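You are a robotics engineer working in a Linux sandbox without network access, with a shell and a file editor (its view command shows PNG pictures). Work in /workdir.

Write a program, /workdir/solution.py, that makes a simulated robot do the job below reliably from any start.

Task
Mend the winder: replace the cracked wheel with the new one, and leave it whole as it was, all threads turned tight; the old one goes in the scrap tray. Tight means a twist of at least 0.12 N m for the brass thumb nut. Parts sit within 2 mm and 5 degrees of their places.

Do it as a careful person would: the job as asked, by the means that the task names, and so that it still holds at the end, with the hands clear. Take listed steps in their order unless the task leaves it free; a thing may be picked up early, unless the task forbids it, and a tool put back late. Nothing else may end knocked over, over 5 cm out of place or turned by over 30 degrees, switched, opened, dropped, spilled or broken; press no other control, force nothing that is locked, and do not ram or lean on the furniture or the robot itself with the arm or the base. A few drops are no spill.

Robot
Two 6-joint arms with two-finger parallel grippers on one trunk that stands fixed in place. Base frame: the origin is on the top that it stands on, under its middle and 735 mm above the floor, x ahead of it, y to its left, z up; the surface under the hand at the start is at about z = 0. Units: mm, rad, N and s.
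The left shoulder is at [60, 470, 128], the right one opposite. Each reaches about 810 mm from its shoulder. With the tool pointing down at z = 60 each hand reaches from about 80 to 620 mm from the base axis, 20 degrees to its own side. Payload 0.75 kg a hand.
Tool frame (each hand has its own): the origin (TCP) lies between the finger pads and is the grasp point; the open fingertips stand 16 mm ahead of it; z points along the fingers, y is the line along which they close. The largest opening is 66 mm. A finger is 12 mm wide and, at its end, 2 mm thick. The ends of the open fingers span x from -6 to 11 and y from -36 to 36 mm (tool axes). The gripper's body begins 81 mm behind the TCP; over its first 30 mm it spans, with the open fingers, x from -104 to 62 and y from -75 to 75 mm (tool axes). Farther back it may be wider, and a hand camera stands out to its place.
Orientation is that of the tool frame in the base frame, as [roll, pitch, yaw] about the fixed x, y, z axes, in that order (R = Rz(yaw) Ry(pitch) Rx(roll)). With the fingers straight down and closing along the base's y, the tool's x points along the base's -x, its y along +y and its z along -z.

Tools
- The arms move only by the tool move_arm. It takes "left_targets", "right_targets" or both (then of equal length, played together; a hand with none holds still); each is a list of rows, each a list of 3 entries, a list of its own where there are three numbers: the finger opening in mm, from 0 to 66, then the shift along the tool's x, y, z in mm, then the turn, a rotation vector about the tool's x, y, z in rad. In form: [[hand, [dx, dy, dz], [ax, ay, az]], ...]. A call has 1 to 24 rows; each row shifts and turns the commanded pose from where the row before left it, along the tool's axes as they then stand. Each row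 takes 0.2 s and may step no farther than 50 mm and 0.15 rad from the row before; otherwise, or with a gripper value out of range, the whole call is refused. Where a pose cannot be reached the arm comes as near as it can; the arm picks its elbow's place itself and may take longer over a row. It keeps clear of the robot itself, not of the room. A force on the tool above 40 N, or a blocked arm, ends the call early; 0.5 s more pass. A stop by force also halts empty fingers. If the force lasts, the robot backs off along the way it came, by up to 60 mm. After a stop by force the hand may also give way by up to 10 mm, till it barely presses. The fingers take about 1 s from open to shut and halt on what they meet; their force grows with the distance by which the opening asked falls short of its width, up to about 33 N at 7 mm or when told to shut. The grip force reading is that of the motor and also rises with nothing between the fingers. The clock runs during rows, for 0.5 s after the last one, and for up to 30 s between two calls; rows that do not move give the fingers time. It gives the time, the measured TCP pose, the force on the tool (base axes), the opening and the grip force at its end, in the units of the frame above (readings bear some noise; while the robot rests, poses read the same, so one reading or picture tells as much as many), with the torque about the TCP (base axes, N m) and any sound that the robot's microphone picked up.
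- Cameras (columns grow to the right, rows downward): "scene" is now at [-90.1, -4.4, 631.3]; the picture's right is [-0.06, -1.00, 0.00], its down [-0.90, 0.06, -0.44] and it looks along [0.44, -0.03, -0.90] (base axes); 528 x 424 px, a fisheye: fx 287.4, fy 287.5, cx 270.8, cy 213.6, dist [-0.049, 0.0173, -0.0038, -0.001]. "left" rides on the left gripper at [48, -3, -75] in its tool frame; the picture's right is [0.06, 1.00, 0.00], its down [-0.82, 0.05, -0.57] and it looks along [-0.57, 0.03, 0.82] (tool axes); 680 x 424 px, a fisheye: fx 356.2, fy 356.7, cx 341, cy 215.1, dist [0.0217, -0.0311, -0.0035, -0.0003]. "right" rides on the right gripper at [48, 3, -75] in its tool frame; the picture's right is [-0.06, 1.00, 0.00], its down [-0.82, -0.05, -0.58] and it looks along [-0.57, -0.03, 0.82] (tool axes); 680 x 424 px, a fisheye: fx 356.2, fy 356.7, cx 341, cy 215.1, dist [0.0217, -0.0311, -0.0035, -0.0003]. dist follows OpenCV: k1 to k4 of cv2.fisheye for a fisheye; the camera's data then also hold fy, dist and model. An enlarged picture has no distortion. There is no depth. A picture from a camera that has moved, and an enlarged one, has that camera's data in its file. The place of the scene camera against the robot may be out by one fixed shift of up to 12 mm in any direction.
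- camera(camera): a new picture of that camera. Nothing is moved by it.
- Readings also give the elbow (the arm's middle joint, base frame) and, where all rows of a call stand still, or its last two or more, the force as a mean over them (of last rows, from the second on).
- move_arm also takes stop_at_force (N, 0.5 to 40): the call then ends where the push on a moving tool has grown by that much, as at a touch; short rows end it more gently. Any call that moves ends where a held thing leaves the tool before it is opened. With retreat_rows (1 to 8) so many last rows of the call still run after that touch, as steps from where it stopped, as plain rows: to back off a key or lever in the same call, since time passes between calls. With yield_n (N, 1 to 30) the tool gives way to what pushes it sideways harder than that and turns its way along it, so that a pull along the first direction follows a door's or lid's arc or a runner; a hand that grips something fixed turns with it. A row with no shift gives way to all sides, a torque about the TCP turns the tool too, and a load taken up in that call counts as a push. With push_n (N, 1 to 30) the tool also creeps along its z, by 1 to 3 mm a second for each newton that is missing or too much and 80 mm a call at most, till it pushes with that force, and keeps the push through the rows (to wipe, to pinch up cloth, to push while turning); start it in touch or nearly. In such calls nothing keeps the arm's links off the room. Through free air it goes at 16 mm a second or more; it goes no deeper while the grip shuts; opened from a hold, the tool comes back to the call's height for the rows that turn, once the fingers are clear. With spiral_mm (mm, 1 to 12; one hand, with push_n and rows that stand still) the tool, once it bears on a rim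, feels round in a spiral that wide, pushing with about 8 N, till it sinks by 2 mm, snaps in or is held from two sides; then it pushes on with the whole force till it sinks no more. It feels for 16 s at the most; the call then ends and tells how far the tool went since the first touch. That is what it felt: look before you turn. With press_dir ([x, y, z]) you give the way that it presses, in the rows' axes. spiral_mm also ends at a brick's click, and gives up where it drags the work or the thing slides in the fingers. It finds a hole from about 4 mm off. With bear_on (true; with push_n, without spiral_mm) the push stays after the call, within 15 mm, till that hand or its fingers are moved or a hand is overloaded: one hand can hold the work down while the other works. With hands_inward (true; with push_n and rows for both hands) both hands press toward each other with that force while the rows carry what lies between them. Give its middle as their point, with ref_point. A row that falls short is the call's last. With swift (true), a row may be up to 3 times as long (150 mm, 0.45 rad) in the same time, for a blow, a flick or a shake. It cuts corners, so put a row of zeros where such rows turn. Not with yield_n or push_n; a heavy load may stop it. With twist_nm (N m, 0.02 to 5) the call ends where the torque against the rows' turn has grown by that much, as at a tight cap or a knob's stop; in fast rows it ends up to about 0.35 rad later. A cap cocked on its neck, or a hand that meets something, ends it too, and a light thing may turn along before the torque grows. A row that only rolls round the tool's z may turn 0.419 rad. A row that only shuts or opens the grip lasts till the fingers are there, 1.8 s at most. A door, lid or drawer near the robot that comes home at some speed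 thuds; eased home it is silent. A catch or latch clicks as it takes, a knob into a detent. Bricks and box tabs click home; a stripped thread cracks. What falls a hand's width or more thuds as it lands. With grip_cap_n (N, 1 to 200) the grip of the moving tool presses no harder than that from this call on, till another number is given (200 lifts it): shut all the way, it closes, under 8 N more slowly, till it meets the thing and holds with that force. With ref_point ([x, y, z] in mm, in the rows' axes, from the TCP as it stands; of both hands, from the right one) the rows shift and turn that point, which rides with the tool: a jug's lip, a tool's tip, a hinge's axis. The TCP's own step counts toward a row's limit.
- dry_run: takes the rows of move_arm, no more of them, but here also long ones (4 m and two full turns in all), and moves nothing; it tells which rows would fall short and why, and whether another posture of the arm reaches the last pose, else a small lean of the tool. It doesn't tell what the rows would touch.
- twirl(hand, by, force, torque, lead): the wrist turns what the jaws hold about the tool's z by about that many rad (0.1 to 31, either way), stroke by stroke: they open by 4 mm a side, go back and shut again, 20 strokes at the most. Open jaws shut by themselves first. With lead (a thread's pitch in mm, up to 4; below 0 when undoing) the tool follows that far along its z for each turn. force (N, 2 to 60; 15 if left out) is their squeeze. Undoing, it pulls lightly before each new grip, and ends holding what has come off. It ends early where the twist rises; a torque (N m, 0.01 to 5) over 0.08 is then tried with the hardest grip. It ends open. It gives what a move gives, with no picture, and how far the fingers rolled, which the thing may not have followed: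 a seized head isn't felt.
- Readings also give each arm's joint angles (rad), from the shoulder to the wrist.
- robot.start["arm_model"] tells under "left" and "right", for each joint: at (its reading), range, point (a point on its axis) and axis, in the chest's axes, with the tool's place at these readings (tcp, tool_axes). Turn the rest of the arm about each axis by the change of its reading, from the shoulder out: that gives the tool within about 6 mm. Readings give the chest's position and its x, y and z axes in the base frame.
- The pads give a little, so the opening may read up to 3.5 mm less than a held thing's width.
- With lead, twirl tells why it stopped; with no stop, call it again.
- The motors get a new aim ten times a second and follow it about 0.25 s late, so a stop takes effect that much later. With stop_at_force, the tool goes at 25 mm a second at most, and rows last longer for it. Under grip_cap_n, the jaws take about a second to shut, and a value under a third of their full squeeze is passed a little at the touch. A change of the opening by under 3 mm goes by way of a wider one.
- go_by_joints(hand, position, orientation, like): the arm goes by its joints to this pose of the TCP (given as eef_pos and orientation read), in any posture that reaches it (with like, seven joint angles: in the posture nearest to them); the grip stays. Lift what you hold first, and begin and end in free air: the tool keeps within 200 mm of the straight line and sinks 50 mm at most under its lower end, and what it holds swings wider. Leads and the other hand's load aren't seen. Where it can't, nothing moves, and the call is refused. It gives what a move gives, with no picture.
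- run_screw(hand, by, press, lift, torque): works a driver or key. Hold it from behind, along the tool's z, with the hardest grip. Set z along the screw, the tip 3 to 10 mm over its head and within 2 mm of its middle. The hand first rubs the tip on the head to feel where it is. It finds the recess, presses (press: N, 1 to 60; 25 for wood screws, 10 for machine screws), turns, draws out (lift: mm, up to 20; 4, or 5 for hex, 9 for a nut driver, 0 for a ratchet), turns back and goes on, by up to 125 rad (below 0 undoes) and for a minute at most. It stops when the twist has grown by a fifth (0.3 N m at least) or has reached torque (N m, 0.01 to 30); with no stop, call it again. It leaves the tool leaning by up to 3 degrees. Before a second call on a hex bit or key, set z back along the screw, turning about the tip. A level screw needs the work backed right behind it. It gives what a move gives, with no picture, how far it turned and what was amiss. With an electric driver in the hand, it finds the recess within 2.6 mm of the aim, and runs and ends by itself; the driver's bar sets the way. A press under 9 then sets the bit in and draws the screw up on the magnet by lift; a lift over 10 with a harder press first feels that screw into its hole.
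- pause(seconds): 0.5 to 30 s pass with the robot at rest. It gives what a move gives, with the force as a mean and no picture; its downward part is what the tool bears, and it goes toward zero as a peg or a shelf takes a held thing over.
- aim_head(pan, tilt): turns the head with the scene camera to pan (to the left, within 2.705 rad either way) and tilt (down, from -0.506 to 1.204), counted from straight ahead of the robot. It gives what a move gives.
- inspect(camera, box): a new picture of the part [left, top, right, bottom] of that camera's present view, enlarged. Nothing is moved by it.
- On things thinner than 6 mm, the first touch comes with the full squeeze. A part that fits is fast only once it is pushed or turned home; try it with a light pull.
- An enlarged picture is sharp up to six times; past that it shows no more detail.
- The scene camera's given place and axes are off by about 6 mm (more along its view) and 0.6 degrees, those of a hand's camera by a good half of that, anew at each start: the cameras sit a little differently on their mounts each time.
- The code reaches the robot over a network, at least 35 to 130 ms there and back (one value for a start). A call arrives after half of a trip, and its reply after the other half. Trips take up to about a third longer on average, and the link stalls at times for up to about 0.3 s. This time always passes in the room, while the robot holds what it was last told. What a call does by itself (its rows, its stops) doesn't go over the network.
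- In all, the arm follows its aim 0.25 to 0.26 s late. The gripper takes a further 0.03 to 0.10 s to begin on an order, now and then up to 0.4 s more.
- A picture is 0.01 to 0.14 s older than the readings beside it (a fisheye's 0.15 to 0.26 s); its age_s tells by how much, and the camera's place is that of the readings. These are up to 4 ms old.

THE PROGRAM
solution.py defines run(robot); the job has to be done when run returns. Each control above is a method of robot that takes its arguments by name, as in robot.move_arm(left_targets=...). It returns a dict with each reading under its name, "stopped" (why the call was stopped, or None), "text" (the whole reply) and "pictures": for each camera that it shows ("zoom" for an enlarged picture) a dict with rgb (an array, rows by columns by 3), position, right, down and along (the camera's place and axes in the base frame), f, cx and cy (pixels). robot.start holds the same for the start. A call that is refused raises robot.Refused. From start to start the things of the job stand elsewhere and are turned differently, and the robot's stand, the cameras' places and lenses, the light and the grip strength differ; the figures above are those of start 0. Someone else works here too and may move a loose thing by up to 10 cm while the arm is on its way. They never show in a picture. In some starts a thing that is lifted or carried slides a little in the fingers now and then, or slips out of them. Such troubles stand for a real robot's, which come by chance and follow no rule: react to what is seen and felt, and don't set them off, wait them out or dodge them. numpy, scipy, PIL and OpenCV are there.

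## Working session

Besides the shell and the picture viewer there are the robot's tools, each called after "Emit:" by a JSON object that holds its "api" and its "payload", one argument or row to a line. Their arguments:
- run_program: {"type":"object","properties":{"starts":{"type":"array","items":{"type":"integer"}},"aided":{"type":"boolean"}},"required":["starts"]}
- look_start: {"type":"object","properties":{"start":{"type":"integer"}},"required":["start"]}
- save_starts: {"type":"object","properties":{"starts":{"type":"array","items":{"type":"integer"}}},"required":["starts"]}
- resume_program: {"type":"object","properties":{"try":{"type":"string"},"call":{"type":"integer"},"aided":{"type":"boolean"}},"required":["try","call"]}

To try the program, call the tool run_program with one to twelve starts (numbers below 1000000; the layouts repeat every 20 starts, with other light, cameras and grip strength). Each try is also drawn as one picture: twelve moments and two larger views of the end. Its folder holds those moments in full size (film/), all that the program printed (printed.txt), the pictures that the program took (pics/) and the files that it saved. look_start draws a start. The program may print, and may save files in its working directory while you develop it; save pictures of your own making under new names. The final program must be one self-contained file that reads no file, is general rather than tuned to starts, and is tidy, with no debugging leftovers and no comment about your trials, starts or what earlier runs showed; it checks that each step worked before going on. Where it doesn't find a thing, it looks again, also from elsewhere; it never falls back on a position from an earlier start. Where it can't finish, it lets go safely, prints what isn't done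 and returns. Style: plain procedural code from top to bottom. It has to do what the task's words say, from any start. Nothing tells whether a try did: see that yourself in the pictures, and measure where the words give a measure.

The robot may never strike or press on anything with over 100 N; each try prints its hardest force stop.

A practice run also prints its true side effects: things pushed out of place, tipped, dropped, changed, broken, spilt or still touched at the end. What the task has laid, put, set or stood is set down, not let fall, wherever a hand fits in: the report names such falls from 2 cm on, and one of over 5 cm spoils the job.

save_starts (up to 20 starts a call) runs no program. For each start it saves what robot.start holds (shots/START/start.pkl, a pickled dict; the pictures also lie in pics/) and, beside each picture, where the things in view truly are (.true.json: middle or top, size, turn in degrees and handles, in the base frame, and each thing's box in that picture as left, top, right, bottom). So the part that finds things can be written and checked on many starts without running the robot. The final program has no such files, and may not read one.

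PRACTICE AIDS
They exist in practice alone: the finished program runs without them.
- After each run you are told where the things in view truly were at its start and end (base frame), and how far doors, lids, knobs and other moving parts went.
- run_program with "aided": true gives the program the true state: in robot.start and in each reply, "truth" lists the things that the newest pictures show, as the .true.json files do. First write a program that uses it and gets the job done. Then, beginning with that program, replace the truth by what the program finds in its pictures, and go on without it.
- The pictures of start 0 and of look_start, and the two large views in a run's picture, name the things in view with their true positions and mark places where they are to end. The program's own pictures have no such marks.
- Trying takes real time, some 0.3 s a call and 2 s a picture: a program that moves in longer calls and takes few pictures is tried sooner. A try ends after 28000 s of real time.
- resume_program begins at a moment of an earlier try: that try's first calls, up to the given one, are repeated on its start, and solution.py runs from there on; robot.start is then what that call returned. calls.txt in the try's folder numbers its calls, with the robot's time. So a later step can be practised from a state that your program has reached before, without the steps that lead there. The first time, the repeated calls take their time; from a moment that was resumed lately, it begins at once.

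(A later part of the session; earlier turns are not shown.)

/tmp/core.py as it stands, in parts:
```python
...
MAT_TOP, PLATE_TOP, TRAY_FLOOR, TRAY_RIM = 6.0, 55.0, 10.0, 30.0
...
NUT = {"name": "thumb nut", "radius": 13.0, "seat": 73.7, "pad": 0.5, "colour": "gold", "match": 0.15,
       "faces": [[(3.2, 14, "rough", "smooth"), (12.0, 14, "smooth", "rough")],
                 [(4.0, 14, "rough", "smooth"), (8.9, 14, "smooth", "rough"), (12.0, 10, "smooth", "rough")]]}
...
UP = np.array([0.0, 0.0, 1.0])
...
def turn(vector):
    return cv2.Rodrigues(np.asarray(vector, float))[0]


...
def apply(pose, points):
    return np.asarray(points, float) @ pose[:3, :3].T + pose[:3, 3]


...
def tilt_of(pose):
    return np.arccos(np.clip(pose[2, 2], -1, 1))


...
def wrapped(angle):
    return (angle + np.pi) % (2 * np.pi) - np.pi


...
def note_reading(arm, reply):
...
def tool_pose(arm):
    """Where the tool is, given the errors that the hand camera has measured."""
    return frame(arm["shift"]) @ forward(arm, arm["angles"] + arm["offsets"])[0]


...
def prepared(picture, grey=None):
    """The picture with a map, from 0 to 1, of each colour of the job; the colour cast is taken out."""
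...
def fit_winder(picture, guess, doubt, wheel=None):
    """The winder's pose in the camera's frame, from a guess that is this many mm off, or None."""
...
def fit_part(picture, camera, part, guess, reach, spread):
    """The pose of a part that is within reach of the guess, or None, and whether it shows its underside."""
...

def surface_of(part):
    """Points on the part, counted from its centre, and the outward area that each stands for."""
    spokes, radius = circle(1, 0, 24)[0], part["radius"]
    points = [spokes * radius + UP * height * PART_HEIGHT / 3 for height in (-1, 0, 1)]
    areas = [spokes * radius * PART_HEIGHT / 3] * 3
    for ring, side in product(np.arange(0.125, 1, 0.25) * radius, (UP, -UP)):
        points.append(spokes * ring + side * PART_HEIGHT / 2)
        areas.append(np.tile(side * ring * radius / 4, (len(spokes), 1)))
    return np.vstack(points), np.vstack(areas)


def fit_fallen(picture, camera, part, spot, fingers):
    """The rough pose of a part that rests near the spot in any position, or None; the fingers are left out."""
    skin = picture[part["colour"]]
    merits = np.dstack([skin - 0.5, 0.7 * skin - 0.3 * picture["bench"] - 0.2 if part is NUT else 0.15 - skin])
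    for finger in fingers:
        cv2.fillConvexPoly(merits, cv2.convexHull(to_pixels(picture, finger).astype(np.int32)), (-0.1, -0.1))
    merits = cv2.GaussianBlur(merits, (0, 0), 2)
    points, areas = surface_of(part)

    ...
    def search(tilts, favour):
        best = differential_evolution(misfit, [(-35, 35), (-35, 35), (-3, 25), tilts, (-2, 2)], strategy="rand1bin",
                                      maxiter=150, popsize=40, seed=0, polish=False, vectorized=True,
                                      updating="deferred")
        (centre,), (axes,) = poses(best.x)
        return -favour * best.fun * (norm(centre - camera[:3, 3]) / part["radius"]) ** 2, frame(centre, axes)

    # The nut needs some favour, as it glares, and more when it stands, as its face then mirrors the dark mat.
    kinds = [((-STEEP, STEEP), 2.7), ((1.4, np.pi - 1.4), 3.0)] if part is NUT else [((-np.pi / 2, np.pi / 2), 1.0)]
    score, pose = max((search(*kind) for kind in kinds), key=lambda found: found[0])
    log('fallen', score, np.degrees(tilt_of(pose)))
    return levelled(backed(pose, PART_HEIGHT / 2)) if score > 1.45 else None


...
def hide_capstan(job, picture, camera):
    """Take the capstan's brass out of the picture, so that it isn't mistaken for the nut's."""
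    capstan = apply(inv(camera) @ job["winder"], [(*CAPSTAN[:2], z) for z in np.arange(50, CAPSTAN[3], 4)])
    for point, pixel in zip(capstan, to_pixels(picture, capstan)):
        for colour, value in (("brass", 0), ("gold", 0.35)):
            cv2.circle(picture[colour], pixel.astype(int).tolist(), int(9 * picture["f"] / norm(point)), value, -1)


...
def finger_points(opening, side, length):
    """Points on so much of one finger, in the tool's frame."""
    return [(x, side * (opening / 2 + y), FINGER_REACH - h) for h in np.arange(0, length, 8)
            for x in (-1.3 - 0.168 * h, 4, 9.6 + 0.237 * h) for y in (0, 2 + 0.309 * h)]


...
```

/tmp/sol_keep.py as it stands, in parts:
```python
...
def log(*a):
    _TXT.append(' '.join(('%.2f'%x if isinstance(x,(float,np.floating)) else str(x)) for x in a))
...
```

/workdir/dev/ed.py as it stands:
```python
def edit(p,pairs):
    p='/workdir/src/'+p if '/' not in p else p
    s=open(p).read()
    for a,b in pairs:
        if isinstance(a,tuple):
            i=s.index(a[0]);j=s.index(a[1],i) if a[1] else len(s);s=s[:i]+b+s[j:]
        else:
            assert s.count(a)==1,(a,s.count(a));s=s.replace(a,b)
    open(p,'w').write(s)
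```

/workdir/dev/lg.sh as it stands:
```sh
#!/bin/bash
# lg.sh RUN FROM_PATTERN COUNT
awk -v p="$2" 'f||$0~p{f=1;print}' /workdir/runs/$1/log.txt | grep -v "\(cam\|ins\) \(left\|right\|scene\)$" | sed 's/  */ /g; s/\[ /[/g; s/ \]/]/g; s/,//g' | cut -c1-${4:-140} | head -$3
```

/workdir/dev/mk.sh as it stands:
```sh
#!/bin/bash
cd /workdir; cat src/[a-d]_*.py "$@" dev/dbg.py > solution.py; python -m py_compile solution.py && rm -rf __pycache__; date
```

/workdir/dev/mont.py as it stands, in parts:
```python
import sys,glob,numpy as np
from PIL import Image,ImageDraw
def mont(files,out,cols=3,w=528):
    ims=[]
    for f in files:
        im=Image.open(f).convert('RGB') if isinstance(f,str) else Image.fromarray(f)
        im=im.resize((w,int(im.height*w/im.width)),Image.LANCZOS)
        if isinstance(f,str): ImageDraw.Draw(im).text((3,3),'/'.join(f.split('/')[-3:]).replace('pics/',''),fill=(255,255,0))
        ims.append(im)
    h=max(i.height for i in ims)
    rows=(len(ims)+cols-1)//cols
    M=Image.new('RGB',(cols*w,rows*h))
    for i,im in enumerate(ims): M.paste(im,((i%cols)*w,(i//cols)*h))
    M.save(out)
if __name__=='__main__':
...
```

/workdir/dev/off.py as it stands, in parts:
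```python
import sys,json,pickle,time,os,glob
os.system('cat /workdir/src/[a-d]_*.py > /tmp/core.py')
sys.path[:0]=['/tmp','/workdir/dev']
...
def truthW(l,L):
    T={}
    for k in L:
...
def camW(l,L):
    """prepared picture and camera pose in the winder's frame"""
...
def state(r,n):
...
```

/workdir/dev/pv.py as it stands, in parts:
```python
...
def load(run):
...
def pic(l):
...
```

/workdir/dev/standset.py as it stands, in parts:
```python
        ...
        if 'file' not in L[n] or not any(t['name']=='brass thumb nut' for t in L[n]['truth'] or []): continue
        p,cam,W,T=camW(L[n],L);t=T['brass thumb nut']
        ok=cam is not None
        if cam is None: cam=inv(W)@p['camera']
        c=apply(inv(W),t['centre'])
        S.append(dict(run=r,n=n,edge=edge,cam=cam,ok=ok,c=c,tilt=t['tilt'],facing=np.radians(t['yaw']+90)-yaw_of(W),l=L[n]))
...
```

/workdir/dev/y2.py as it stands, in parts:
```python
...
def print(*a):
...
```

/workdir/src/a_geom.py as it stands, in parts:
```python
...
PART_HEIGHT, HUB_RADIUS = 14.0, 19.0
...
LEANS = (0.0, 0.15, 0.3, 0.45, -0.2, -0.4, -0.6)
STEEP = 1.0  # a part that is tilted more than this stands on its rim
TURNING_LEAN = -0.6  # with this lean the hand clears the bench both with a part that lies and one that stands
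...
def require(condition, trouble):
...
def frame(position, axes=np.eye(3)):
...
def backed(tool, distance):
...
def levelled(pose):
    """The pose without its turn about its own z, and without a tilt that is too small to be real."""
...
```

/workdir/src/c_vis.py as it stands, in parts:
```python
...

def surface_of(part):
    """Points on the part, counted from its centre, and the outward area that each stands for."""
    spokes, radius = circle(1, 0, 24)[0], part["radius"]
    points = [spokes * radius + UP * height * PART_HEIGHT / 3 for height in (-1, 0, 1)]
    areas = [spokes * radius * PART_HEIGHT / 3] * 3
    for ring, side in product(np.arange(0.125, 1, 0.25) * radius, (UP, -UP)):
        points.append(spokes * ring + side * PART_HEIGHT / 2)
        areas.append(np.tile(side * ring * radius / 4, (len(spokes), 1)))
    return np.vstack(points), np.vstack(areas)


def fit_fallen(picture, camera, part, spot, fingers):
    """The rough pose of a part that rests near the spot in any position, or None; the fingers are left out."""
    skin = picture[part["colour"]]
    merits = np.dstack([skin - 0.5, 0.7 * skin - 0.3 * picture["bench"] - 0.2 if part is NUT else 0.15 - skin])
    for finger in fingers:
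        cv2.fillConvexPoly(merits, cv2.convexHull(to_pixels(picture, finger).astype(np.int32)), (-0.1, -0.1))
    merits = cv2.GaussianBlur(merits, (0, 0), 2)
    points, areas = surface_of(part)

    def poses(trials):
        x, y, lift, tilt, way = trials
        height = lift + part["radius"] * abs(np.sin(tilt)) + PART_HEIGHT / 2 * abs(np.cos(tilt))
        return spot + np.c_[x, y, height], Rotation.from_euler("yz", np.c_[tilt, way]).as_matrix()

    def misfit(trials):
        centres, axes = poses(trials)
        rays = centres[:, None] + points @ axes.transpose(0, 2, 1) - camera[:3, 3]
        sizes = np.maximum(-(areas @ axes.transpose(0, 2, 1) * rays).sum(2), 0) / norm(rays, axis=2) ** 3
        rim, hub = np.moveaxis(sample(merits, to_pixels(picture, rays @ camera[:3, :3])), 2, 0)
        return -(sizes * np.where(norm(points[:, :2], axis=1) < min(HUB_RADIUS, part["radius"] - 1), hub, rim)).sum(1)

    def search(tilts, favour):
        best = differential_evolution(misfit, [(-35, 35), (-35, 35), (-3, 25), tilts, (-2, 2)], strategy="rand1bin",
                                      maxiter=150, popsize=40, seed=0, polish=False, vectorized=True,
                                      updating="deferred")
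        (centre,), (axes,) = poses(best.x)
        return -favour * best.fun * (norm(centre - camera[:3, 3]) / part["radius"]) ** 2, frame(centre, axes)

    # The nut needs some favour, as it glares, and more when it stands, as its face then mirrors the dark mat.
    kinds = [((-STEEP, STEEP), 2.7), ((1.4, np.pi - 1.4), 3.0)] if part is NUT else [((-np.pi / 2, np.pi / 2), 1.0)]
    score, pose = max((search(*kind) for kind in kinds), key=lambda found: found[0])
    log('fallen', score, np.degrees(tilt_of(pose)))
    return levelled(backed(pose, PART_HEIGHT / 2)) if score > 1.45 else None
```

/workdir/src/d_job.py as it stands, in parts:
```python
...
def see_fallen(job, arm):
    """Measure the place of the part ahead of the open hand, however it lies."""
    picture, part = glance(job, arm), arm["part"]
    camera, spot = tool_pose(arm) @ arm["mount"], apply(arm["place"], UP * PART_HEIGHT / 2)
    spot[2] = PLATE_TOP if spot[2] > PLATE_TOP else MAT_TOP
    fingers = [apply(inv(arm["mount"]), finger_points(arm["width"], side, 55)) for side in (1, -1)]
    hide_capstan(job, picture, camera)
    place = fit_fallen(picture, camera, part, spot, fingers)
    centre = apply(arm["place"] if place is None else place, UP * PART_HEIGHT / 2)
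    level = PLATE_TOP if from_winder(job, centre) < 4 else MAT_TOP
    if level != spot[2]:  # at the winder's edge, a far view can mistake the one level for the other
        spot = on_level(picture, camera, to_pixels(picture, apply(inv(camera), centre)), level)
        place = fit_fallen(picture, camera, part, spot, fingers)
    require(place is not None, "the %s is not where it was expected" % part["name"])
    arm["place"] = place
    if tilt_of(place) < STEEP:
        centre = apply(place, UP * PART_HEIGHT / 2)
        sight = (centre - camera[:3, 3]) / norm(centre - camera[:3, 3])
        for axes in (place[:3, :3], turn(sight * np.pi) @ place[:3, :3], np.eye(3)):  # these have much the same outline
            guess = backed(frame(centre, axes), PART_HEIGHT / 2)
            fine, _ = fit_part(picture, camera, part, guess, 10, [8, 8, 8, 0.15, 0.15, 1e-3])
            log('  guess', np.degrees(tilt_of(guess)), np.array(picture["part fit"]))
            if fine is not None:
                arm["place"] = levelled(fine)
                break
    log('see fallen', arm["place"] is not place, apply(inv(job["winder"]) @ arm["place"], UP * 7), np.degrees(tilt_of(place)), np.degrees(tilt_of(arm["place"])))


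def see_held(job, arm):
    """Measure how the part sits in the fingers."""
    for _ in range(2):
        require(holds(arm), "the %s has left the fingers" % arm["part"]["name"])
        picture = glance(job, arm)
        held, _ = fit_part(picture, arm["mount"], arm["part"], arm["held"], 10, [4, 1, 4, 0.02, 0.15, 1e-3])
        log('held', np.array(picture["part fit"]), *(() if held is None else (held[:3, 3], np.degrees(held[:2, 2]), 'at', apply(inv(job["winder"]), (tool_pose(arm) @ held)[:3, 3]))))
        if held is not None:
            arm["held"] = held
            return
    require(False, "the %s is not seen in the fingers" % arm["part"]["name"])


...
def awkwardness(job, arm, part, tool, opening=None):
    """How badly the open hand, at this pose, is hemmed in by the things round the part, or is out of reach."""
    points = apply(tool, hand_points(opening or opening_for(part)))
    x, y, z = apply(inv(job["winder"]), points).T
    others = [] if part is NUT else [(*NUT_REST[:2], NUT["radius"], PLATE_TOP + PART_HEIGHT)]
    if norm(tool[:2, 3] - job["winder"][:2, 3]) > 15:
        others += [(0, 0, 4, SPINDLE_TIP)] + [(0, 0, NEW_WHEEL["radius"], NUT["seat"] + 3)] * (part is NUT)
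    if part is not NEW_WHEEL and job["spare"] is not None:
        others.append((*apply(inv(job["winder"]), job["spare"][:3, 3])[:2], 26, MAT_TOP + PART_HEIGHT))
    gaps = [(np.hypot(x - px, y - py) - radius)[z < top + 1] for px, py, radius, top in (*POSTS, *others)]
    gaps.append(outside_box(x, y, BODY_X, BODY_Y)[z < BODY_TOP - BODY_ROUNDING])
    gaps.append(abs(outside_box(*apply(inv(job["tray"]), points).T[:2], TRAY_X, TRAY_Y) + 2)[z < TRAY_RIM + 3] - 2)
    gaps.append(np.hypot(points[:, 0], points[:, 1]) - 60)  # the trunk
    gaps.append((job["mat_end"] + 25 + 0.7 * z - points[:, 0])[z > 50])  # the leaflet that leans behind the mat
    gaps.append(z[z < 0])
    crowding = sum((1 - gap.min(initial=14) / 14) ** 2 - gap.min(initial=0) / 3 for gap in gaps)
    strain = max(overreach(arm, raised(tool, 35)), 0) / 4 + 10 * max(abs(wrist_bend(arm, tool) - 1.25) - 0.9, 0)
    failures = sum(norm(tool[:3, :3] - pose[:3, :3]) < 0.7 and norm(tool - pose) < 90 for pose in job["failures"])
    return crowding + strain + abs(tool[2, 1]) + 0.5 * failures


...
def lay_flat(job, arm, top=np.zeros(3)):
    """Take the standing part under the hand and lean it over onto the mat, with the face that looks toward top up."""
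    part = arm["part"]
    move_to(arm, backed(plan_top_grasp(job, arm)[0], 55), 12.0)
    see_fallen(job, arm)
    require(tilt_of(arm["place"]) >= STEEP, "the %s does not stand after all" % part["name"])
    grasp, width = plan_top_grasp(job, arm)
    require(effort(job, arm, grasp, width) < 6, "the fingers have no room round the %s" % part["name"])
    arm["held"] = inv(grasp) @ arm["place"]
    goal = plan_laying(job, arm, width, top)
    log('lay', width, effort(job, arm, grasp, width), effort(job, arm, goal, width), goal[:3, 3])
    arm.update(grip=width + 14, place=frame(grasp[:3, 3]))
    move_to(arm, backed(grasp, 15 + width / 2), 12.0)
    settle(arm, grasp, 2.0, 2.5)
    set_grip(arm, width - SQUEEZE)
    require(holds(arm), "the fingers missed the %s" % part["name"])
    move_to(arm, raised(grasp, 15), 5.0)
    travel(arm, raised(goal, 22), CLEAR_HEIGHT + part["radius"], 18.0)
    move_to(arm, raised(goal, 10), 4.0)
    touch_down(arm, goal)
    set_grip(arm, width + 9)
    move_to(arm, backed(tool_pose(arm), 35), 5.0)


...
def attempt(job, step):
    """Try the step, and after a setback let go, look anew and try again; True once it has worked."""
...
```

```bash
cd /workdir && python - <<'E'
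import sys;sys.path.insert(0,'dev')
from ed import edit
edit('/workdir/dev/standset.py',[('''        p,cam,W,T=camW(L[n],L);t=T['brass thumb nut']
        ok=cam is not None
        if cam is None: cam=inv(W)@p['camera']
''','''        W,T=truthW(L[n],L);t=T['brass thumb nut'];p=prepared(pic(L[n]))
        ks=sorted(int(x.split('state')[-1][:-4]) for x in glob.glob(f'/workdir/runs/{r}/state*.pkl'))
        job=state(r,min([k for k in ks if k>=n],default=ks[-1]));arm=[a for a in job['arms'] if a['side']==L[n]['cam']][0]
        note_reading(arm,L[n]['read']);cam=inv(job['winder'])@tool_pose(arm)@arm['mount']
        v=fit_winder(p,inv(cam),6);ok=v is not None
        if ok: cam=inv(v)
        fingers=[apply(inv(arm["mount"]), finger_points(arm["width"], side, 55)) for side in (1, -1)]
'''),("l=L[n])","l=L[n],fingers=fingers)")])
E
python dev/standset.py; cat > dev/standtest.py <<'E'
import sys;sys.path.insert(0,'/workdir/dev')
from off import *
S=pickle.load(open('/tmp/stand.pkl','rb'));R=[];ims=[]
for s in S:
    p=prepared(pic(s['l']));hide_capstan({'winder':np.eye(4)},p,s['cam']);c=s['c']
    pl=fit_fallen(p,s['cam'],NUT,np.r_[c[:2]+[6,-5],PLATE_TOP if c[2]>55 else MAT_TOP],s['fingers'])
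    sight=(c-s['cam'][:3,3]);sight/=norm(sight);f=turn(UP*s['facing'])[:,0]
    if pl is None: print('none',s['run'],s['n']);continue
    err=np.degrees(abs(wrapped(2*(np.arctan2(pl[1,2],pl[0,2])-s['facing']))/2))
    R.append((abs(s['tilt']-90)<10,s['edge'],np.degrees(np.arcsin(abs(sight@f))),np.degrees(tilt_of(pl)),err,norm((apply(pl,UP*7)-c)[:2]),apply(pl,UP*7)[2]-c[2],s['tilt']))
R=np.array(R);st=R[:,0]>0;said=abs(R[:,3]-90)<33
print('lying called standing',(said&~st).sum(),'of',(~st).sum(),R[said&~st,7])
for e in(0,1):
  for lo,hi in((0,10),(10,20),(20,30),(30,90)):
    m=st&(R[:,1]==e)&(R[:,2]>=lo)&(R[:,2]<hi)
    if m.any(): print('second' if e else 'first',lo,hi,m.sum(),'called lying',(m&~said).sum(),'facing err',np.sort(R[m&said,4]).round().astype(int),'pos',np.percentile(R[m,5],[50,100]).round(1))
E
time python dev/standtest.py
```

```text
137 105 27
lying called standing 5 of 32 [37. 26.  8. 25. 25.]
first 0 10 15 called lying 0 facing err [0 0 0 1 1 1 1 2 2 2 2 2 2 3 3] pos [3.9 8.6]
first 10 20 23 called lying 0 facing err [ 0  0  0  1  1  1  1  1  1  1  2  2  3  3  3  3  4  4  5  5  5  6 11] pos [2.  9.7]
first 20 30 12 called lying 0 facing err [ 1  1  6 10 10 11 13 15 16 17 17 18] pos [ 4.7 22. ]
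first 30 90 2 called lying 2 facing err [] pos [6.1 7.3]
second 0 10 22 called lying 0 facing err [0 0 0 1 1 1 1 1 1 1 1 1 1 1 1 1 1 1 2 2 2 4] pos [2.7 6.3]
second 10 20 16 called lying 0 facing err [ 0  0  1  1  1  1  1  3  6  7  8  8  9 10 12 15] pos [2.2 9. ]
second 20 30 2 called lying 0 facing err [12 17] pos [14.4 23.8]
second 30 90 13 called lying 8 facing err [ 2  7 48 54 63] pos [3.9 7.8]
real	4m46.093s
user	4m38.568s
sys	0m1.849s
```

```bash
cd /workdir && python - <<'E'
import sys;sys.path.insert(0,'dev')
from ed import edit
edit('a_geom.py',[("STEEP = 1.0 ","STEEP = 0.9 ")])
edit('d_job.py',[("gaps.append(np.hypot(points[:, 0], points[:, 1]) - 60)  # the trunk","gaps.append(np.hypot(points[:, 0] + 0.3 * z, points[:, 1]) - 50)  # the trunk, which leans back"),
(('''    arm["place"] = place
    if tilt_of(place) < STEEP:
        centre =''','''def see_held'''),'''    centre = apply(place, UP * PART_HEIGHT / 2)
    sight = (centre - camera[:3, 3]) / norm(centre - camera[:3, 3])
    lookalikes = (place[:3, :3], turn(sight * np.pi) @ place[:3, :3], np.eye(3)) if tilt_of(place) < STEEP else ()
    if tilt_of(arm["place"]) >= STEEP and abs(arm["place"][:3, 2] @ sight) > 0.45:
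        # Seen aslant, a standing part looks round whichever way it faces, so the view before has the say.
        place = backed(frame(centre, arm["place"][:3, :3]), PART_HEIGHT / 2)
    arm["place"] = place
    for axes in lookalikes:
        guess = backed(frame(centre, axes), PART_HEIGHT / 2)
        fine, _ = fit_part(picture, camera, part, guess, 10, [8, 8, 8, 0.15, 0.15, 1e-3])
        log('  guess', np.degrees(tilt_of(guess)), np.array(picture["part fit"]))
        if fine is not None:
            arm["place"] = levelled(fine)
            break
    log('see fallen', arm["place"] is not place, apply(inv(job["winder"]) @ arm["place"], UP * 7), np.degrees(tilt_of(place)), np.degrees(tilt_of(arm["place"])))


'''),
('''require(tilt_of(arm["place"]) >= STEEP, "the %s does not stand''','''require(tilt_of(arm["place"]) > STEEP - 0.2, "the %s does not stand''')])
E
cat > dev/rs.py <<'E'
# rs.py RUN CALL STEP [STEP...] : dev build that resumes from a checkpoint
import sys,base64,os,pickle
s=base64.b64encode(open(f'/workdir/runs/{sys.argv[1]}/state{sys.argv[2]}.pkl','rb').read()).decode()
open('/tmp/resume.py','w').write(f'''
import pickle,base64
def run(robot):
    job=pickle.loads(base64.b64decode("{s}"));job["robot"]=robot;_N[0]=job["n"]
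    for arm in job["arms"]: arm["robot"]=robot;note_reading(arm,robot.start)
    for step in ({",".join(sys.argv[3:])},):
        ok=attempt(job,step);print(step.__name__,ok)
        if not ok: break
''')
os.system('/workdir/dev/mk.sh /tmp/resume.py')
E
python dev/rs.py 027_start229 134 put_nut_aside
```

```text
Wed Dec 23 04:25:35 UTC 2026
```

Emit:
{"api": "resume_program", "payload": {
  "try": "027_start229",
  "call": 134,
  "aided": true
}}

```text
start 229: the program ran to its end; ended at 383 s after 175 calls; force stops 0; side effects: none; picture: runs/028_start229/film.png
truly, at the start (base frame, mm): bench winder middle [211.0, 60.0, 51.0], turned -90.0 degrees; new wheel middle [334.0, -22.0, 13.0], turned -105.0 degrees; brass thumb nut middle [203.0, 65.0, 81.0], turned -90.0 degrees; cracked wheel middle [203.0, 65.0, 66.0], turned -90.0 degrees; scrap top [268.0, -125.0, 10.0], turned -87.0 degrees; scrap tray middle [268.0, -125.0, 18.0], turned -87.0 degrees; winder leaflet middle [538.0, 26.0, 133.0], turned -91.0 degrees; winder project board middle [255.0, 50.0, 3.0], turned -87.0 degrees
truly, at the end (base frame, mm): bench winder middle [209.0, 61.0, 51.0], turned -91.0 degrees; new wheel middle [334.0, -22.0, 13.0], turned -105.0 degrees; brass thumb nut middle [183.0, 127.0, 62.0], turned -147.0 degrees; cracked wheel middle [201.0, 66.0, 66.0], turned -91.0 degrees; scrap top [268.0, -125.0, 10.0], turned -87.0 degrees; winder project board middle [255.0, 49.0, 3.0], turned -87.0 degrees; scrap tray middle [268.0, -125.0, 18.0], turned -87.0 degrees; winder leaflet middle [538.0, 26.0, 133.0], turned -91.0 degrees
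Setback: the thumb nut is not where it was expected
put_nut_aside True
```

```bash
cd /workdir && python dev/rs.py 027_start222 168 put_nut_aside
```

```text
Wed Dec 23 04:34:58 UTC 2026
```

Emit:
{"api": "resume_program", "payload": {
  "try": "027_start222",
  "call": 168,
  "aided": true
}}

```text
start 222: the program ran to its end; ended at 492 s after 216 calls; force stops 0; side effects: none; picture: runs/029_start222/film.png
truly, at the start (base frame, mm): bench winder middle [218.0, -11.0, 51.0], turned -118.0 degrees; new wheel middle [195.0, 179.0, 13.0], turned -36.0 degrees; brass thumb nut middle [214.0, -3.0, 81.0], turned -118.0 degrees; cracked wheel middle [214.0, -3.0, 66.0], turned -118.0 degrees; scrap top [240.0, -197.0, 10.0], turned -97.0 degrees; scrap tray middle [240.0, -197.0, 18.0], turned -97.0 degrees; winder project board middle [255.0, -23.0, 3.0], turned -97.0 degrees; winder leaflet middle [543.0, -78.0, 133.0], turned -90.0 degrees
truly, at the end (base frame, mm): bench winder middle [219.0, -14.0, 51.0], turned -119.0 degrees; new wheel middle [195.0, 179.0, 13.0], turned -36.0 degrees; brass thumb nut middle [178.0, 52.0, 19.0], turned 54.0 degrees; cracked wheel middle [214.0, -6.0, 66.0], turned -118.0 degrees; scrap top [240.0, -197.0, 10.0], turned -97.0 degrees; winder project board middle [255.0, -23.0, 3.0], turned -97.0 degrees; scrap tray middle [240.0, -197.0, 18.0], turned -97.0 degrees; winder leaflet middle [543.0, -78.0, 133.0], turned -90.0 degrees
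Setback: the thumb nut does not stand after all
Setback: the thumb nut does not stand after all
Setback: the thumb nut does not stand after all
Setback: the thumb nut does not stand after all
Setback: the thumb nut is not where it was expected
Setback: the thumb nut is not where it was expected
Setback: the thumb nut is not where it was expected
Setback: the thumb nut does not stand after all
Setback: the thumb nut does not stand after all
put_nut_aside False
```

```bash
cd /workdir && dev/lg.sh 029_start222 "STEP" 260 130 | grep -v "^ #\|search new\|survey\|CHECK" | head -80; dev/lg.sh 028_start229 "STEP" 260 130 | grep -v "^ #\|search new\|survey\|CHECK" | head -30
```

```text
search thumb nut 1 0.26 [190. 36. 6.]
plan 1.42 left 0.15 150.42
 loc 299 0.2/2 tcp [-13.8 -3.1 164.5] tilt [-1.2 -2.5] yaw -129 jump [10.4 -2.8 -0.2]
hover [0.58 0.47 0.46]
fallen 8.20 80.33
see fallen False [-32.61 -54.89 17.08] 80.33 80.33
edge
fallen 8.91 31.78
 guess 31.78 [0.54 0.47 0.38]
 guess 39.64 [0.53 0.46 0.3]
 guess 0.00 [0.67 0.33 0.31]
see fallen False [-31.07 -52.7 15.82] 31.78 31.78
SETBACK the thumb nut does not stand after all
search thumb nut 1 0.24 [190. 34. 6.]
plan 2.05 left 0.15 150.45
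hover [0.54 0.37 0.34]
fallen 8.34 80.65
see fallen False [-33.92 -53.96 17.09] 80.65 80.65
edge
fallen 9.18 30.88
 guess 30.88 [0.56 0.48 0.38]
 guess 40.28 [0.56 0.44 0.28]
 guess 0.00 [0.69 0.3 0.31]
see fallen False [-31.43 -52.89 15.93] 30.88 30.88
SETBACK the thumb nut does not stand after all
search thumb nut 1 0.24 [190. 34. 6.]
plan 2.55 left 0.15 150.45
 loc 297 0.2/2 tcp [-18.1 1. 160.8] tilt [-2.3 -3.3] yaw -129 jump [10.4 -3. -0.1]
hover [0.54 0.46 0.5]
fallen 8.40 80.43
see fallen False [-32.12 -55.19 17.] 80.43 80.43
edge
fallen 9.24 33.42
 guess 33.42 [0.56 0.46 0.37]
 guess 37.89 [0.56 0.4 0.32]
 guess 0.00 [0.69 0.52 0.36]
see fallen False [-31.72 -51.78 16.09] 33.42 33.42
SETBACK the thumb nut does not stand after all
search thumb nut 1 0.24 [190. 34. 6.]
plan 3.05 left 0.15 150.44
hover [0.55 0.46 0.49]
fallen 7.93 80.64
see fallen False [-32.92 -54.97 17.13] 80.64 80.64
edge
fallen 9.40 31.04
 guess 31.04 [0.57 0.45 0.38]
 guess 40.56 [0.56 0.44 0.28]
 guess 0.00 [0.69 0.3 0.35]
see fallen False [-30.82 -52.69 15.73] 31.04 31.04
SETBACK the thumb nut does not stand after all
search thumb nut 1 0.24 [190. 34. 6.]
plan 3.11 right 0.45 -200.17
 loc 290 0.2/2 tcp [25.4 7.3 167.2] tilt [0. -2.8] yaw 5 jump [-0.7 -9.6 2.9]
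hover [0.74 0.38 0.42]
fallen 9.01 39.34
 guess 39.34 [0.55 0.48 0.3]
 guess 43.88 [0.55 0.38 0.35]
 guess 0.00 [0.69 0.35 0.38]
see fallen False [-31.81 -55.64 16.69] 39.34 39.34
plan 1.67 left -0.20 162.12
hover [0.55 0.38 0.32]
fallen 9.56 46.90
 guess 46.90 [0.59 0.38 0.3]
 guess 40.88 [0.59 0.39 0.32]
 guess 0.00 [0.73 0.46 0.34]
see fallen False [-31.43 -52.14 17.3] 46.90 46.90
see thu [0.62 0.34 0.3]
see thu [0.62 0.5 0.47]
SETBACK the thumb nut is not where it was expected
search thumb nut 1 0.24 [192. 36. 6.]
plan 3.94 right 0.45 -200.48
 loc 289 0.2/2 tcp [25.1 8.4 166.8] tilt [0.2 -2.9] yaw 6 jump [-0.6 -9.4 3.1]
hover [0.71 0.41 0.4]
fallen 9.06 39.79
 guess 39.79 [0.55 0.36 0.26]
 guess 42.60 [0.55 0.35 0.39]
 guess 0.00 [0.69 0.41 0.42]
see fallen False [-32.1 -55.83 16.71] 39.79 39.79
plan 2.15 left -0.20 162.13
 loc 299 0.2/2 tcp [-18.5 1.3 162.9] tilt [-1.3 -2.8] yaw -129 jump [10.2 -2.9 -0.]
search thumb nut 1 0.37 [94. 12. 6.]
plan 1.12 left -0.20 150.92
hover [0.78 0.75 0.79] [43.63 -97.53 6.05] [-10.42 -2.86]
fallen 11.00 0.15
 guess 0.00 [0.81 0.75 0.78]
see fallen True [44.49 -98.54 13.56] 0.00 10.67
plan 1.03 left -0.40 151.26
hover [0.76 0.71 0.8] [43.31 -96.05 4.41] [-14.11 -1.77]
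see thu [0. 0.08 0.08]
see thu [0. 0.07 0.08]
SETBACK the thumb nut is not where it was expected
search thumb nut 1 0.34 [58. 82. 6.]
plan 0.93 left 0.45 54.58
hover [0.77 0.53 0.9] [-27.73 -132.96 2.15] [2.21 0.11]
see thu! [0.76 0.57 0.83] [-27.8 -132.51 1.8] [2.09 -0.26]
see thu! [0.72 0.51 0.85] [-27.67 -131.85 1.9] [1.87 -0.43]
see thu! [0.7 0.61 0.86] [-27.92 -131.84 1.5] [1.91 -0.58]
held [0.73 0.56 0.85] [4.26 -0.06 21.36] [-24.23 2.32] at [-29.54 -131.99 9.49]
held [0.75 0.54 0.86] [4.17 -0.01 21.8] [-24.15 1.35] at [-139.56 -57.79 53.53]
held [0.79 0.43 0.88] [3.87 0.17 22.21] [-24.1 0.71] at [-141.78 -57.95 28.43]
turning 0.05 0.00 left [166.9 240.15 18.81] 181.23 51
hover [0.78 0.68 0.78] [-142.9 -60.78 6.71] [-1.18 0.68]
see thu! [0.82 0.68 0.79] [-142.58 -60.37 6.93] [-1.11 0.91]
see thu! [0.82 0.71 0.79] [-142.63 -59.82 6.69] [-1.08 0.9]
see thu! [0.84 0.68 0.8] [-142.42 -59.71 6.7] [-1.06 0.87]
held [0.87 0.68 0.8] [-4.12 0.41 19.64] [32.12 -1.01] at [-144.64 -59.03 16.39]
held [0.84 0.64 0.81] [-3.9 0.51 19.99] [32.2 -1.36] at [-181.27 -29.72 59.55]
held [0.84 0.65 0.85] [-3.96 0.53 19.9] [32.21 -1.42] at [-182. -29.89 45.05]
fallen 8.25 87.20
see fallen False [-183.28 -38.42 17.56] 87.20 87.20
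```

```bash
cd /workdir && python - <<'E'
import sys;sys.path.insert(0,'dev')
from ed import edit
edit('d_job.py',[('abs(arm["place"][:3, 2] @ sight) > 0.45','abs(arm["place"][:2, 2] @ sight[:2]) > 0.38')])
E
python dev/rs.py 027_start222 168 put_nut_aside
```

```text
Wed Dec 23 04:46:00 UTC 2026
```

Emit:
{"api": "resume_program", "payload": {
  "try": "027_start222",
  "call": 168,
  "aided": true
}}

```text
start 222: the program ran to its end; ended at 515 s after 229 calls; force stops 4, the hardest at 46 N; side effects: none; picture: runs/030_start222/film.png
truly, at the start (base frame, mm): bench winder middle [218.0, -11.0, 51.0], turned -118.0 degrees; new wheel middle [195.0, 179.0, 13.0], turned -36.0 degrees; brass thumb nut middle [214.0, -3.0, 81.0], turned -118.0 degrees; cracked wheel middle [214.0, -3.0, 66.0], turned -118.0 degrees; scrap top [240.0, -197.0, 10.0], turned -97.0 degrees; scrap tray middle [240.0, -197.0, 18.0], turned -97.0 degrees; winder project board middle [255.0, -23.0, 3.0], turned -97.0 degrees; winder leaflet middle [543.0, -78.0, 133.0], turned -90.0 degrees
truly, at the end (base frame, mm): bench winder middle [219.0, -14.0, 51.0], turned -119.0 degrees; new wheel middle [195.0, 179.0, 13.0], turned -36.0 degrees; brass thumb nut middle [178.0, 51.0, 19.0], turned 54.0 degrees; cracked wheel middle [214.0, -6.0, 66.0], turned -118.0 degrees; scrap top [240.0, -197.0, 10.0], turned -97.0 degrees; winder project board middle [255.0, -23.0, 3.0], turned -97.0 degrees; scrap tray middle [240.0, -197.0, 18.0], turned -97.0 degrees; winder leaflet middle [543.0, -78.0, 133.0], turned -90.0 degrees
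Setback: stopped in row 7 (left hand): the force on the tool passed its limit at 43 N (the readings are from after the stop); the commanded pose is now the measured one
Setback: stopped in row 6 (left hand): the force on the tool passed its limit at 45 N (the readings are from after the stop); the commanded pose is now the measured one
Setback: stopped in row 6 (left hand): the force on the tool passed its limit at 46 N (the readings are from after the stop); the commanded pose is now the measured one
Setback: the fingers have no room round the thumb nut
Setback: stopped in row 7 (left hand): the force on the tool passed its limit at 40 N (the readings are from after the stop); the commanded pose is now the measured one
NOTE 295 right hand out of reach, approached as far as the arm can row 5 (row 5: the arm would meet the robot's body; short by 8.0 mm and 0.0 rad)
NOTE 302 right hand out of reach, approached as far as the arm can row 1 (row 1: the arm would meet the robot's body; short by 4.0 mm and 0.017 rad)
Setback: the thumb nut is not where it was expected
NOTE 334 left hand out of reach, approached as far as the arm can row 4 (row 4: the arm would meet the robot's body; short by 7.0 mm and 0.07 rad)
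Setback: the thumb nut is not where it was expected
Setback: the thumb nut is not where it was expected
Setback: the thumb nut is not where it was expected
put_nut_aside False
```

```bash
cd /workdir && dev/lg.sh 030_start222 "STEP" 260 200 | grep -v "search new\|survey\|CHECK\|guess" | head -42;  dev/lg.sh 030_start222 "STEP" 300 130 | grep  "^lay\|see fallen\|plan\|SETB" | cut -c1-100
```

```text
 #169 189.70 6r g32 [0.2 0.9 -23.9] L [220.4 48.7 145.4] F [0.9 1.2 -3.7] Tz -0.01 w 31.90 0.10 
 #170 190.70 2r g32 [-3.3 3.2 -13.9] L [222.3 44.8 160.5] F [-0.1 0.8 -3.6] Tz -0.09 w 31.90 0.10 
 #171 194.30 15r g66 [193.3 186.2 -52.9] L [352.3 298.6 225.3] F [2.5 -1.4 -0.3] Tz -0.08 w 65.70 0.00 
 #172 195.10 1r g66 [0. 0. 0.] L [352.3 298.6 225.3] F [1.8 -1.7 -0.6] Tz -0.09 w 65.70 0.20 
 #173 196.20 aim_head R {'pan': 0.0 'tilt': 1.1} [345.5 -290.7 232.9] F [0.6 1.4 -0.1] Tz 0.05 w 66.00 0.10 
 #174 cam scene bench(219 -14 51 -119 0) new(195 179 13 -36 0) brass(178 52 19 54 90) cracked(214 -6 66 -118 0) scrap(240 -197 18 -97 0)
search thumb nut 1 0.26 [190. 34. 6.]
plan 1.55 left 0.15 150.36
 #176 203.20 18r g66 [-143.5 -293.8 56.6] L [211.6 0.6 164.7] F [-3.1 8.4 -3.6] Tz 0.05 w 65.70 0.10 
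 #177 204.00 1r g66 [0. 0. 0.] L [211.5 0.5 164.8] F [-2.7 8.8 -2.9] Tz 0.05 w 65.70 0.10 
 loc 300 0.2/2 tcp [-14.2 -5.7 164.4] tilt [-1.2 -2.5] yaw -129 jump [10.6 -2.8 -0.4]
 #179 208.00 9r g40 [62.8 -12.4 14.9] L [168.5 42.6 140.8] F [1.6 -7.4 0.3] Tz -0.06 w 39.70 0.00 
 #180 209.60 5r g40 [9.7 -1.4 34.2] L [166.1 43.1 115.7] F [-0.4 -0.5 2.5] Tz -0.07 w 39.70 0.10 
hover [0.54 0.47 0.49]
fallen 7.68 80.27
see fallen False [-32.76 -55.14 17.04] 80.27 80.27
edge
 #184 213.70 5r g40 [10.9 2.4 22.5] L [163.3 48.2 80.3] F [1.0 -6.1 -0.4] Tz 0.05 w 39.70 0.10 
fallen 9.17 32.55
see fallen False [-30.86 -52.48 15.99] 80.27 80.27
lay 26.00 4.21 -0.83 [286.89 156.39 24.81]
 #189 218.80 6r g40 [1.9 3.5 36.3] L [168.4 43.9 54.7] F [-4.5 7.9 7.9] Tz 0.13 w 39.70 0.00 
 #190 220.70 8r g40 [-5.7 -2.8 26.8] L [165.5 40.7 51.0] F [-0.8 -1.0 -1.3] Tz 0.01 w 41.20 0.10 row 7 (left hand): the force on the tool passed its limit a 
SETBACK stopped in row 7 (left hand): the force on the tool passed its limit at 43 N (the readings are from after the stop); the commanded pose is now the measured one
 #191 222.90 8r g40 [-14.9 -2.6 -34.] L [165.3 42.4 80.8] F [-0.1 0.0 -3.0] Tz 0.01 w 40.30 0.00 
 #192 224.90 6r g40 [-31. 0.8 -75.6] L [167.6 39.9 161.3] F [-0.3 -0.1 -4.0] Tz 0.01 w 40.30 0.10 
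 #193 228.30 14r g66 [26.8 315.3 -64.7] L [348.7 299.8 224.7] F [-3.2 2.2 -2.3] Tz 0.05 w 66.00 0.00 
 #194 229.20 1r g66 [0. 0. 0.] L [348.8 299.8 224.9] F [-4.8 1.9 -3.2] Tz 0.11 w 66.00 0.10 
 #195 230.30 aim_head R {'pan': 0.0 'tilt': 1.1} [345.6 -290.7 233.2] F [-1.0 0.4 -0.3] Tz 0.03 w 66.00 0.00 
 #196 cam scene brass(179 52 19 54 90)
search thumb nut 1 0.24 [192. 36. 6.]
plan 2.11 left 0.15 150.74
 #198 237.00 18r g40 [20.8 -318.9 85.7] L [169.6 43.5 134.3] F [-0.5 7.2 -1.4] Tz 0.00 w 40.00 0.10 
 #199 238.20 3r g40 [7.5 1.3 17.9] L [167.7 43.3 114.9] F [1.5 -3.7 1.2] Tz 0.00 w 40.00 0.00 
hover [0.54 0.45 0.49]
fallen 8.03 80.63
see fallen False [-32.68 -55.05 17.03] 80.63 80.63
edge
 #203 242.20 6r g40 [13.7 1.3 25.1] L [162.2 46.5 82.3] F [0.9 -6.8 -1.1] Tz 0.12 w 40.00 0.10 
fallen 9.15 31.19
see fallen False [-31.62 -52.84 16.1] 80.63 80.63
lay 26.00 5.05 -0.83 [286.86 156.41 24.86]
plan 1.55 left 0.15 150.36
see fallen False [-32.76 -55.14 17.04] 80.27 80.27
see fallen False [-30.86 -52.48 15.99] 80.27 80.27
lay 26.00 4.21 -0.83 [286.89 156.39 24.81]
SETBACK stopped in row 7 (left hand): the force on the tool passed its limit at 43 N (the readings a
plan 2.11 left 0.15 150.74
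see fallen False [-32.68 -55.05 17.03] 80.63 80.63
see fallen False [-31.62 -52.84 16.1] 80.63 80.63
lay 26.00 5.05 -0.83 [286.86 156.41 24.86]
SETBACK stopped in row 6 (left hand): the force on the tool passed its limit at 45 N (the readings a
plan 2.60 left 0.15 150.74
see fallen False [-32.29 -55.36 17.] 80.32 80.32
see fallen False [-31.27 -52.75 15.7] 80.32 80.32
lay 26.00 5.57 -0.83 [286.88 156.39 24.82]
SETBACK stopped in row 6 (left hand): the force on the tool passed its limit at 46 N (the readings a
plan 3.08 left 0.15 150.72
see fallen False [-32.2 -55.33 17.08] 80.29 80.29
see fallen False [-31.25 -52.69 16.02] 80.29 80.29
SETBACK the fingers have no room round the thumb nut
plan 3.58 left 0.15 150.72
see fallen False [-32.24 -55.2 17.02] 80.35 80.35
see fallen False [-31.98 -53.18 16.1] 80.35 80.35
lay 26.00 5.96 -0.83 [286.88 156.39 24.82]
SETBACK stopped in row 7 (left hand): the force on the tool passed its limit at 40 N (the readings a
plan 3.16 left 0.45 161.87
see fallen False [-29.14 -53.48 16.53] 38.09 38.09
plan 1.85 right 0.00 -206.17
see fallen False [-30.81 -55.9 17.51] 50.46 50.46
SETBACK the thumb nut is not where it was expected
plan 3.17 left 0.45 161.91
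see fallen False [-29.57 -53.46 16.35] 36.28 36.28
plan 1.88 left 0.00 156.40
see fallen False [-28.98 -55.19 17.3] 46.99 46.99
SETBACK the thumb nut is not where it was expected
plan 3.39 left 0.30 161.91
see fallen False [-31.24 -54.63 15.4] 27.95 27.95
plan 1.79 left -0.20 162.11
see fallen False [-30.22 -53.76 15.57] 28.42 28.42
SETBACK the thumb nut is not where it was expected
plan 3.89 left 0.30 161.91
see fallen False [-30.57 -53.12 15.64] 29.42 29.42
plan 2.89 left 0.30 145.01
SETBACK the thumb nut is not where it was expected
```

```bash
cd /workdir && cat > dev/standtest2.py <<'E'
import sys;sys.path.insert(0,'/workdir/dev')
from off import *
S=[s for s in pickle.load(open('/tmp/stand.pkl','rb')) if abs(s['tilt']-90)<10]
def obl(s):
    v=s['c']-s['cam'][:3,3];return np.degrees(np.arcsin(abs(v@turn(UP*s['facing'])[:,0])/norm(v)))
S=sorted([s for s in S if obl(s)>17],key=obl)
print(np.round([obl(s) for s in S]).astype(int))
src=open('/tmp/core.py').read()
P=[]
for s in S:
    p=prepared(pic(s['l']));hide_capstan({'winder':np.eye(4)},p,s['cam']);P.append({k:p[k] for k in('gold','bench','focal','centre','dist','f')})
for lo,th,lift in eval(sys.argv[1]):
    t=src.replace("[((-STEEP, STEEP), 2.7), ((1.4, np.pi - 1.4), 3.0)]",f"[(({lo}, np.pi - {lo}), 3.0)]").replace("maxiter=150, popsize=40","maxiter=100, popsize=25").replace("(-3, 25)",str(lift))
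    i=t.index('def surface_of');j=t.index('def fit_fallen');t=t[:i]+t[i:j].replace('PART_HEIGHT',str(th))+t[j:]
    G={'log':lambda *a:None};exec(t,G);E=[];D=[]
    for s,p in zip(S,P):
        c=s['c'];pl=G['fit_fallen'](p,s['cam'],G['NUT'],np.r_[c[:2]+[6,-5],PLATE_TOP if c[2]>55 else MAT_TOP],s['fingers'])
        E.append(np.degrees(abs(wrapped(2*(np.arctan2(pl[1,2],pl[0,2])-s['facing']))/2)));D.append(norm((apply(pl,UP*7)-c)[:2]))
    print(lo,th,lift,'\n',np.round(E).astype(int),'\n',np.round(D).astype(int),flush=True)
E
time python dev/standtest2.py "[(1.4,14,(-3,25)),(1.55,14,(-3,25)),(1.55,12,(-3,25)),(1.55,10,(-3,25)),(1.55,8,(-3,25))]"
```

```text
[17 17 18 18 18 18 19 19 19 19 21 21 21 21 21 22 22 22 22 23 24 25 27 30 31 32 32 32 32 33 33 33 34 34 35 36 36 36 37]
1.4 14 (-3, 25) 
 [ 5  7  3  2  1  8 13  0  7 11 19  2  5 13  1 14 11 18  9 16 11 17 13 14 21  6  1 21  0  0 21 18  5  8 55 47  0 62 45] 
 [ 3  5  2 10  2  3  2  2  1  1  5  2  3  6  1  5  5  4  5  5 24  5 22  5  3  5  4  5  3  5  6  5  4  1  2  1  1  2  1]
1.55 14 (-3, 25) 
 [ 0  5  5  1  1 11 20  1  9 23 21  7 11 13 12 26 14 19  8 25 19 20  7 26 29 30 27 26  1 30 24 24 30 29 54 60 74 62 55] 
 [ 2  4  2 10  1  2  1  1  1  1  6  1  2  6  1  6  5  4  4  6 24  5 22  6  4  6  7  6  3  8  7  6  7  1  3  2  3  2  2]
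1.55 12 (-3, 25) 
 [ 5  2 11  5  3 13 17  2  0 15  9 11  9  7 14  7  6  5 10  8 17 17 11 12 26 14  5  5  7  4  5  4  2  1 45 51  7 51 43] 
 [ 2  5  2 10  2  3  1  1  1  1  5  2  2  6  1  5  5  3  4  5 24  5 22  6  4  5  5  5  5  5  5  5  5  1  3  2  0  1  1]
1.55 10 (-3, 25) 
 [ 2  0  7  2  1  4 15  1  3 13 10  3  8  0  5  3  0  2  2  4  5 13 11  9  2  2  0  3  1  0  1  4  2  4 40 47  5 43 40] 
 [ 3  5  2 10  2  3  2  2  1  1  6  2  2  7  0  6  5  4  5  6 24  4 22  6  3  6  5  5  5  6  6  5  5  0  4  2  1  1  1]
1.55 8 (-3, 25) 
 [ 1  2  3  4  0  1  8  4  3  8  4  6  7  5  3  1  2  2  1  3  4  6 10  2  0  0  1  1  1  2  2  2  7  6 23 23  0 30 31] 
 [ 4  5  3 10  2  3  1  2  3  1  6  2  2  7  1  6  6  5  5  6 23  4 21  7  4  6  6  6  5  6  6  6  6  3  2  0  1  1  1]
real	1m43.565s
user	1m43.173s
sys	0m0.275s
```

```bash
cd /workdir && python - <<'E'
import sys;sys.path.insert(0,'dev')
from ed import edit
edit('c_vis.py',[("def surface_of(part):","def surface_of(part, thickness):"),
("UP * height * PART_HEIGHT / 3 for","UP * height * thickness / 3 for"),
("[spokes * radius * PART_HEIGHT / 3] * 3","[spokes * radius * thickness / 3] * 3"),
("side * PART_HEIGHT / 2)","side * thickness / 2)"),
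("    points, areas = surface_of(part)\n",""),
("def misfit(trials):","def misfit(trials, points, areas):"),
(("    def search(tilts, favour):","        (centre,), (axes,)"),'''    def search(tilts, favour, thickness=PART_HEIGHT):
        best = differential_evolution(misfit, [(-35, 35), (-35, 35), (-3, 25), tilts, (-2, 2)],
                                      surface_of(part, thickness), strategy="rand1bin", maxiter=150, popsize=40,
                                      seed=0, polish=False, vectorized=True, updating="deferred")
'''),
("    log('fallen', score,",'''    if part is NUT and tilt_of(pose) > STEEP:  # its knurled rim alone tells best which way it faces
        pose = search((1.55, np.pi - 1.55), 1.0, 8.0)[1]
    log('fallen', score,''')])
E
python dev/rs.py 027_start222 168 put_nut_aside
```

```text
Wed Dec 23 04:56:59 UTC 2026
```

Emit:
{"api": "resume_program", "payload": {
  "try": "027_start222",
  "call": 168,
  "aided": true
}}

```text
start 222: the program ran to its end; ended at 603 s after 254 calls; force stops 0; side effects: none; picture: runs/031_start222/film.png
truly, at the start (base frame, mm): bench winder middle [218.0, -11.0, 51.0], turned -118.0 degrees; new wheel middle [195.0, 179.0, 13.0], turned -36.0 degrees; brass thumb nut middle [214.0, -3.0, 81.0], turned -118.0 degrees; cracked wheel middle [214.0, -3.0, 66.0], turned -118.0 degrees; scrap top [240.0, -197.0, 10.0], turned -97.0 degrees; scrap tray middle [240.0, -197.0, 18.0], turned -97.0 degrees; winder project board middle [255.0, -23.0, 3.0], turned -97.0 degrees; winder leaflet middle [543.0, -78.0, 133.0], turned -90.0 degrees
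truly, at the end (base frame, mm): bench winder middle [229.0, -18.0, 51.0], turned -126.0 degrees; new wheel middle [195.0, 179.0, 13.0], turned -36.0 degrees; brass thumb nut middle [188.0, 69.0, 13.0], turned 123.0 degrees; cracked wheel middle [226.0, -9.0, 66.0], turned -125.0 degrees; scrap top [240.0, -198.0, 10.0], turned -97.0 degrees; winder project board middle [255.0, -23.0, 3.0], turned -97.0 degrees; scrap tray middle [240.0, -198.0, 18.0], turned -97.0 degrees; winder leaflet middle [543.0, -78.0, 133.0], turned -90.0 degrees
y 8.0 mm and 0.017 rad)
Setback: the left hand cannot get there
NOTE 312 left hand out of reach, approached as far as the arm can row 5 (row 5: the arm would meet the robot's body; short by 1.0 mm and 0.087 rad)
NOTE 313 left hand out of reach, approached as far as the arm can row 2 (row 2: the arm would meet the robot's body; short by 8.0 mm and 0.035 rad)
NOTE 316 left hand out of reach, approached as far as the arm can row 1 (row 1: the arm would meet the robot's body; short by 3.0 mm and 0.0 rad)
Setback: the left hand cannot get there
NOTE 340 left hand out of reach, approached as far as the arm can row 5 (row 5: the arm would meet the robot's body; short by 1.0 mm and 0.087 rad)
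NOTE 341 left hand out of reach, approached as far as the arm can row 1 (row 1: the arm would meet the robot's body; short by 4.0 mm and 0.017 rad)
NOTE 344 left hand out of reach, approached as far as the arm can row 2 (row 2: the arm would meet the robot's body; short by 7.0 mm and 0.017 rad)
Setback: the left hand cannot get there
NOTE 365 left hand out of reach, approached as far as the arm can row 5 (row 5: the arm would meet the robot's body; short by 1.0 mm and 0.087 rad)
NOTE 366 left hand out of reach, approached as far as the arm can row 1 (row 1: the arm would meet the robot's body; short by 3.0 mm and 0.017 rad)
NOTE 369 left hand out of reach, approached as far as the arm can row 2 (row 2: the arm would meet the robot's body; short by 8.0 mm and 0.017 rad)
Setback: the left hand cannot get there
NOTE 390 left hand out of reach, approached as far as the arm can row 5 (row 5: the arm would meet the robot's body; short by 1.0 mm and 0.087 rad)
NOTE 391 left hand out of reach, approached as far as the arm can row 2 (row 2: the arm would meet the robot's body; short by 8.0 mm and 0.035 rad)
NOTE 394 left hand out of reach, approached as far as the arm can row 1 (row 1: the arm would meet the robot's body; short by 3.0 mm and 0.0 rad)
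Setback: the left hand cannot get there
NOTE 418 left hand out of reach, approached as far as the arm can row 5 (row 5: the arm would meet the robot's body; short by 1.0 mm and 0.087 rad)
NOTE 419 left hand out of reach, approached as far as the arm can row 2 (row 2: the arm would meet the robot's body; short by 7.0 mm and 0.035 rad)
NOTE 422 left hand out of reach, approached as far as the arm can row 2 (row 2: the arm would meet the robot's body; short by 8.0 mm and 0.017 rad)
Setback: the left hand cannot get there
put_nut_aside False
```

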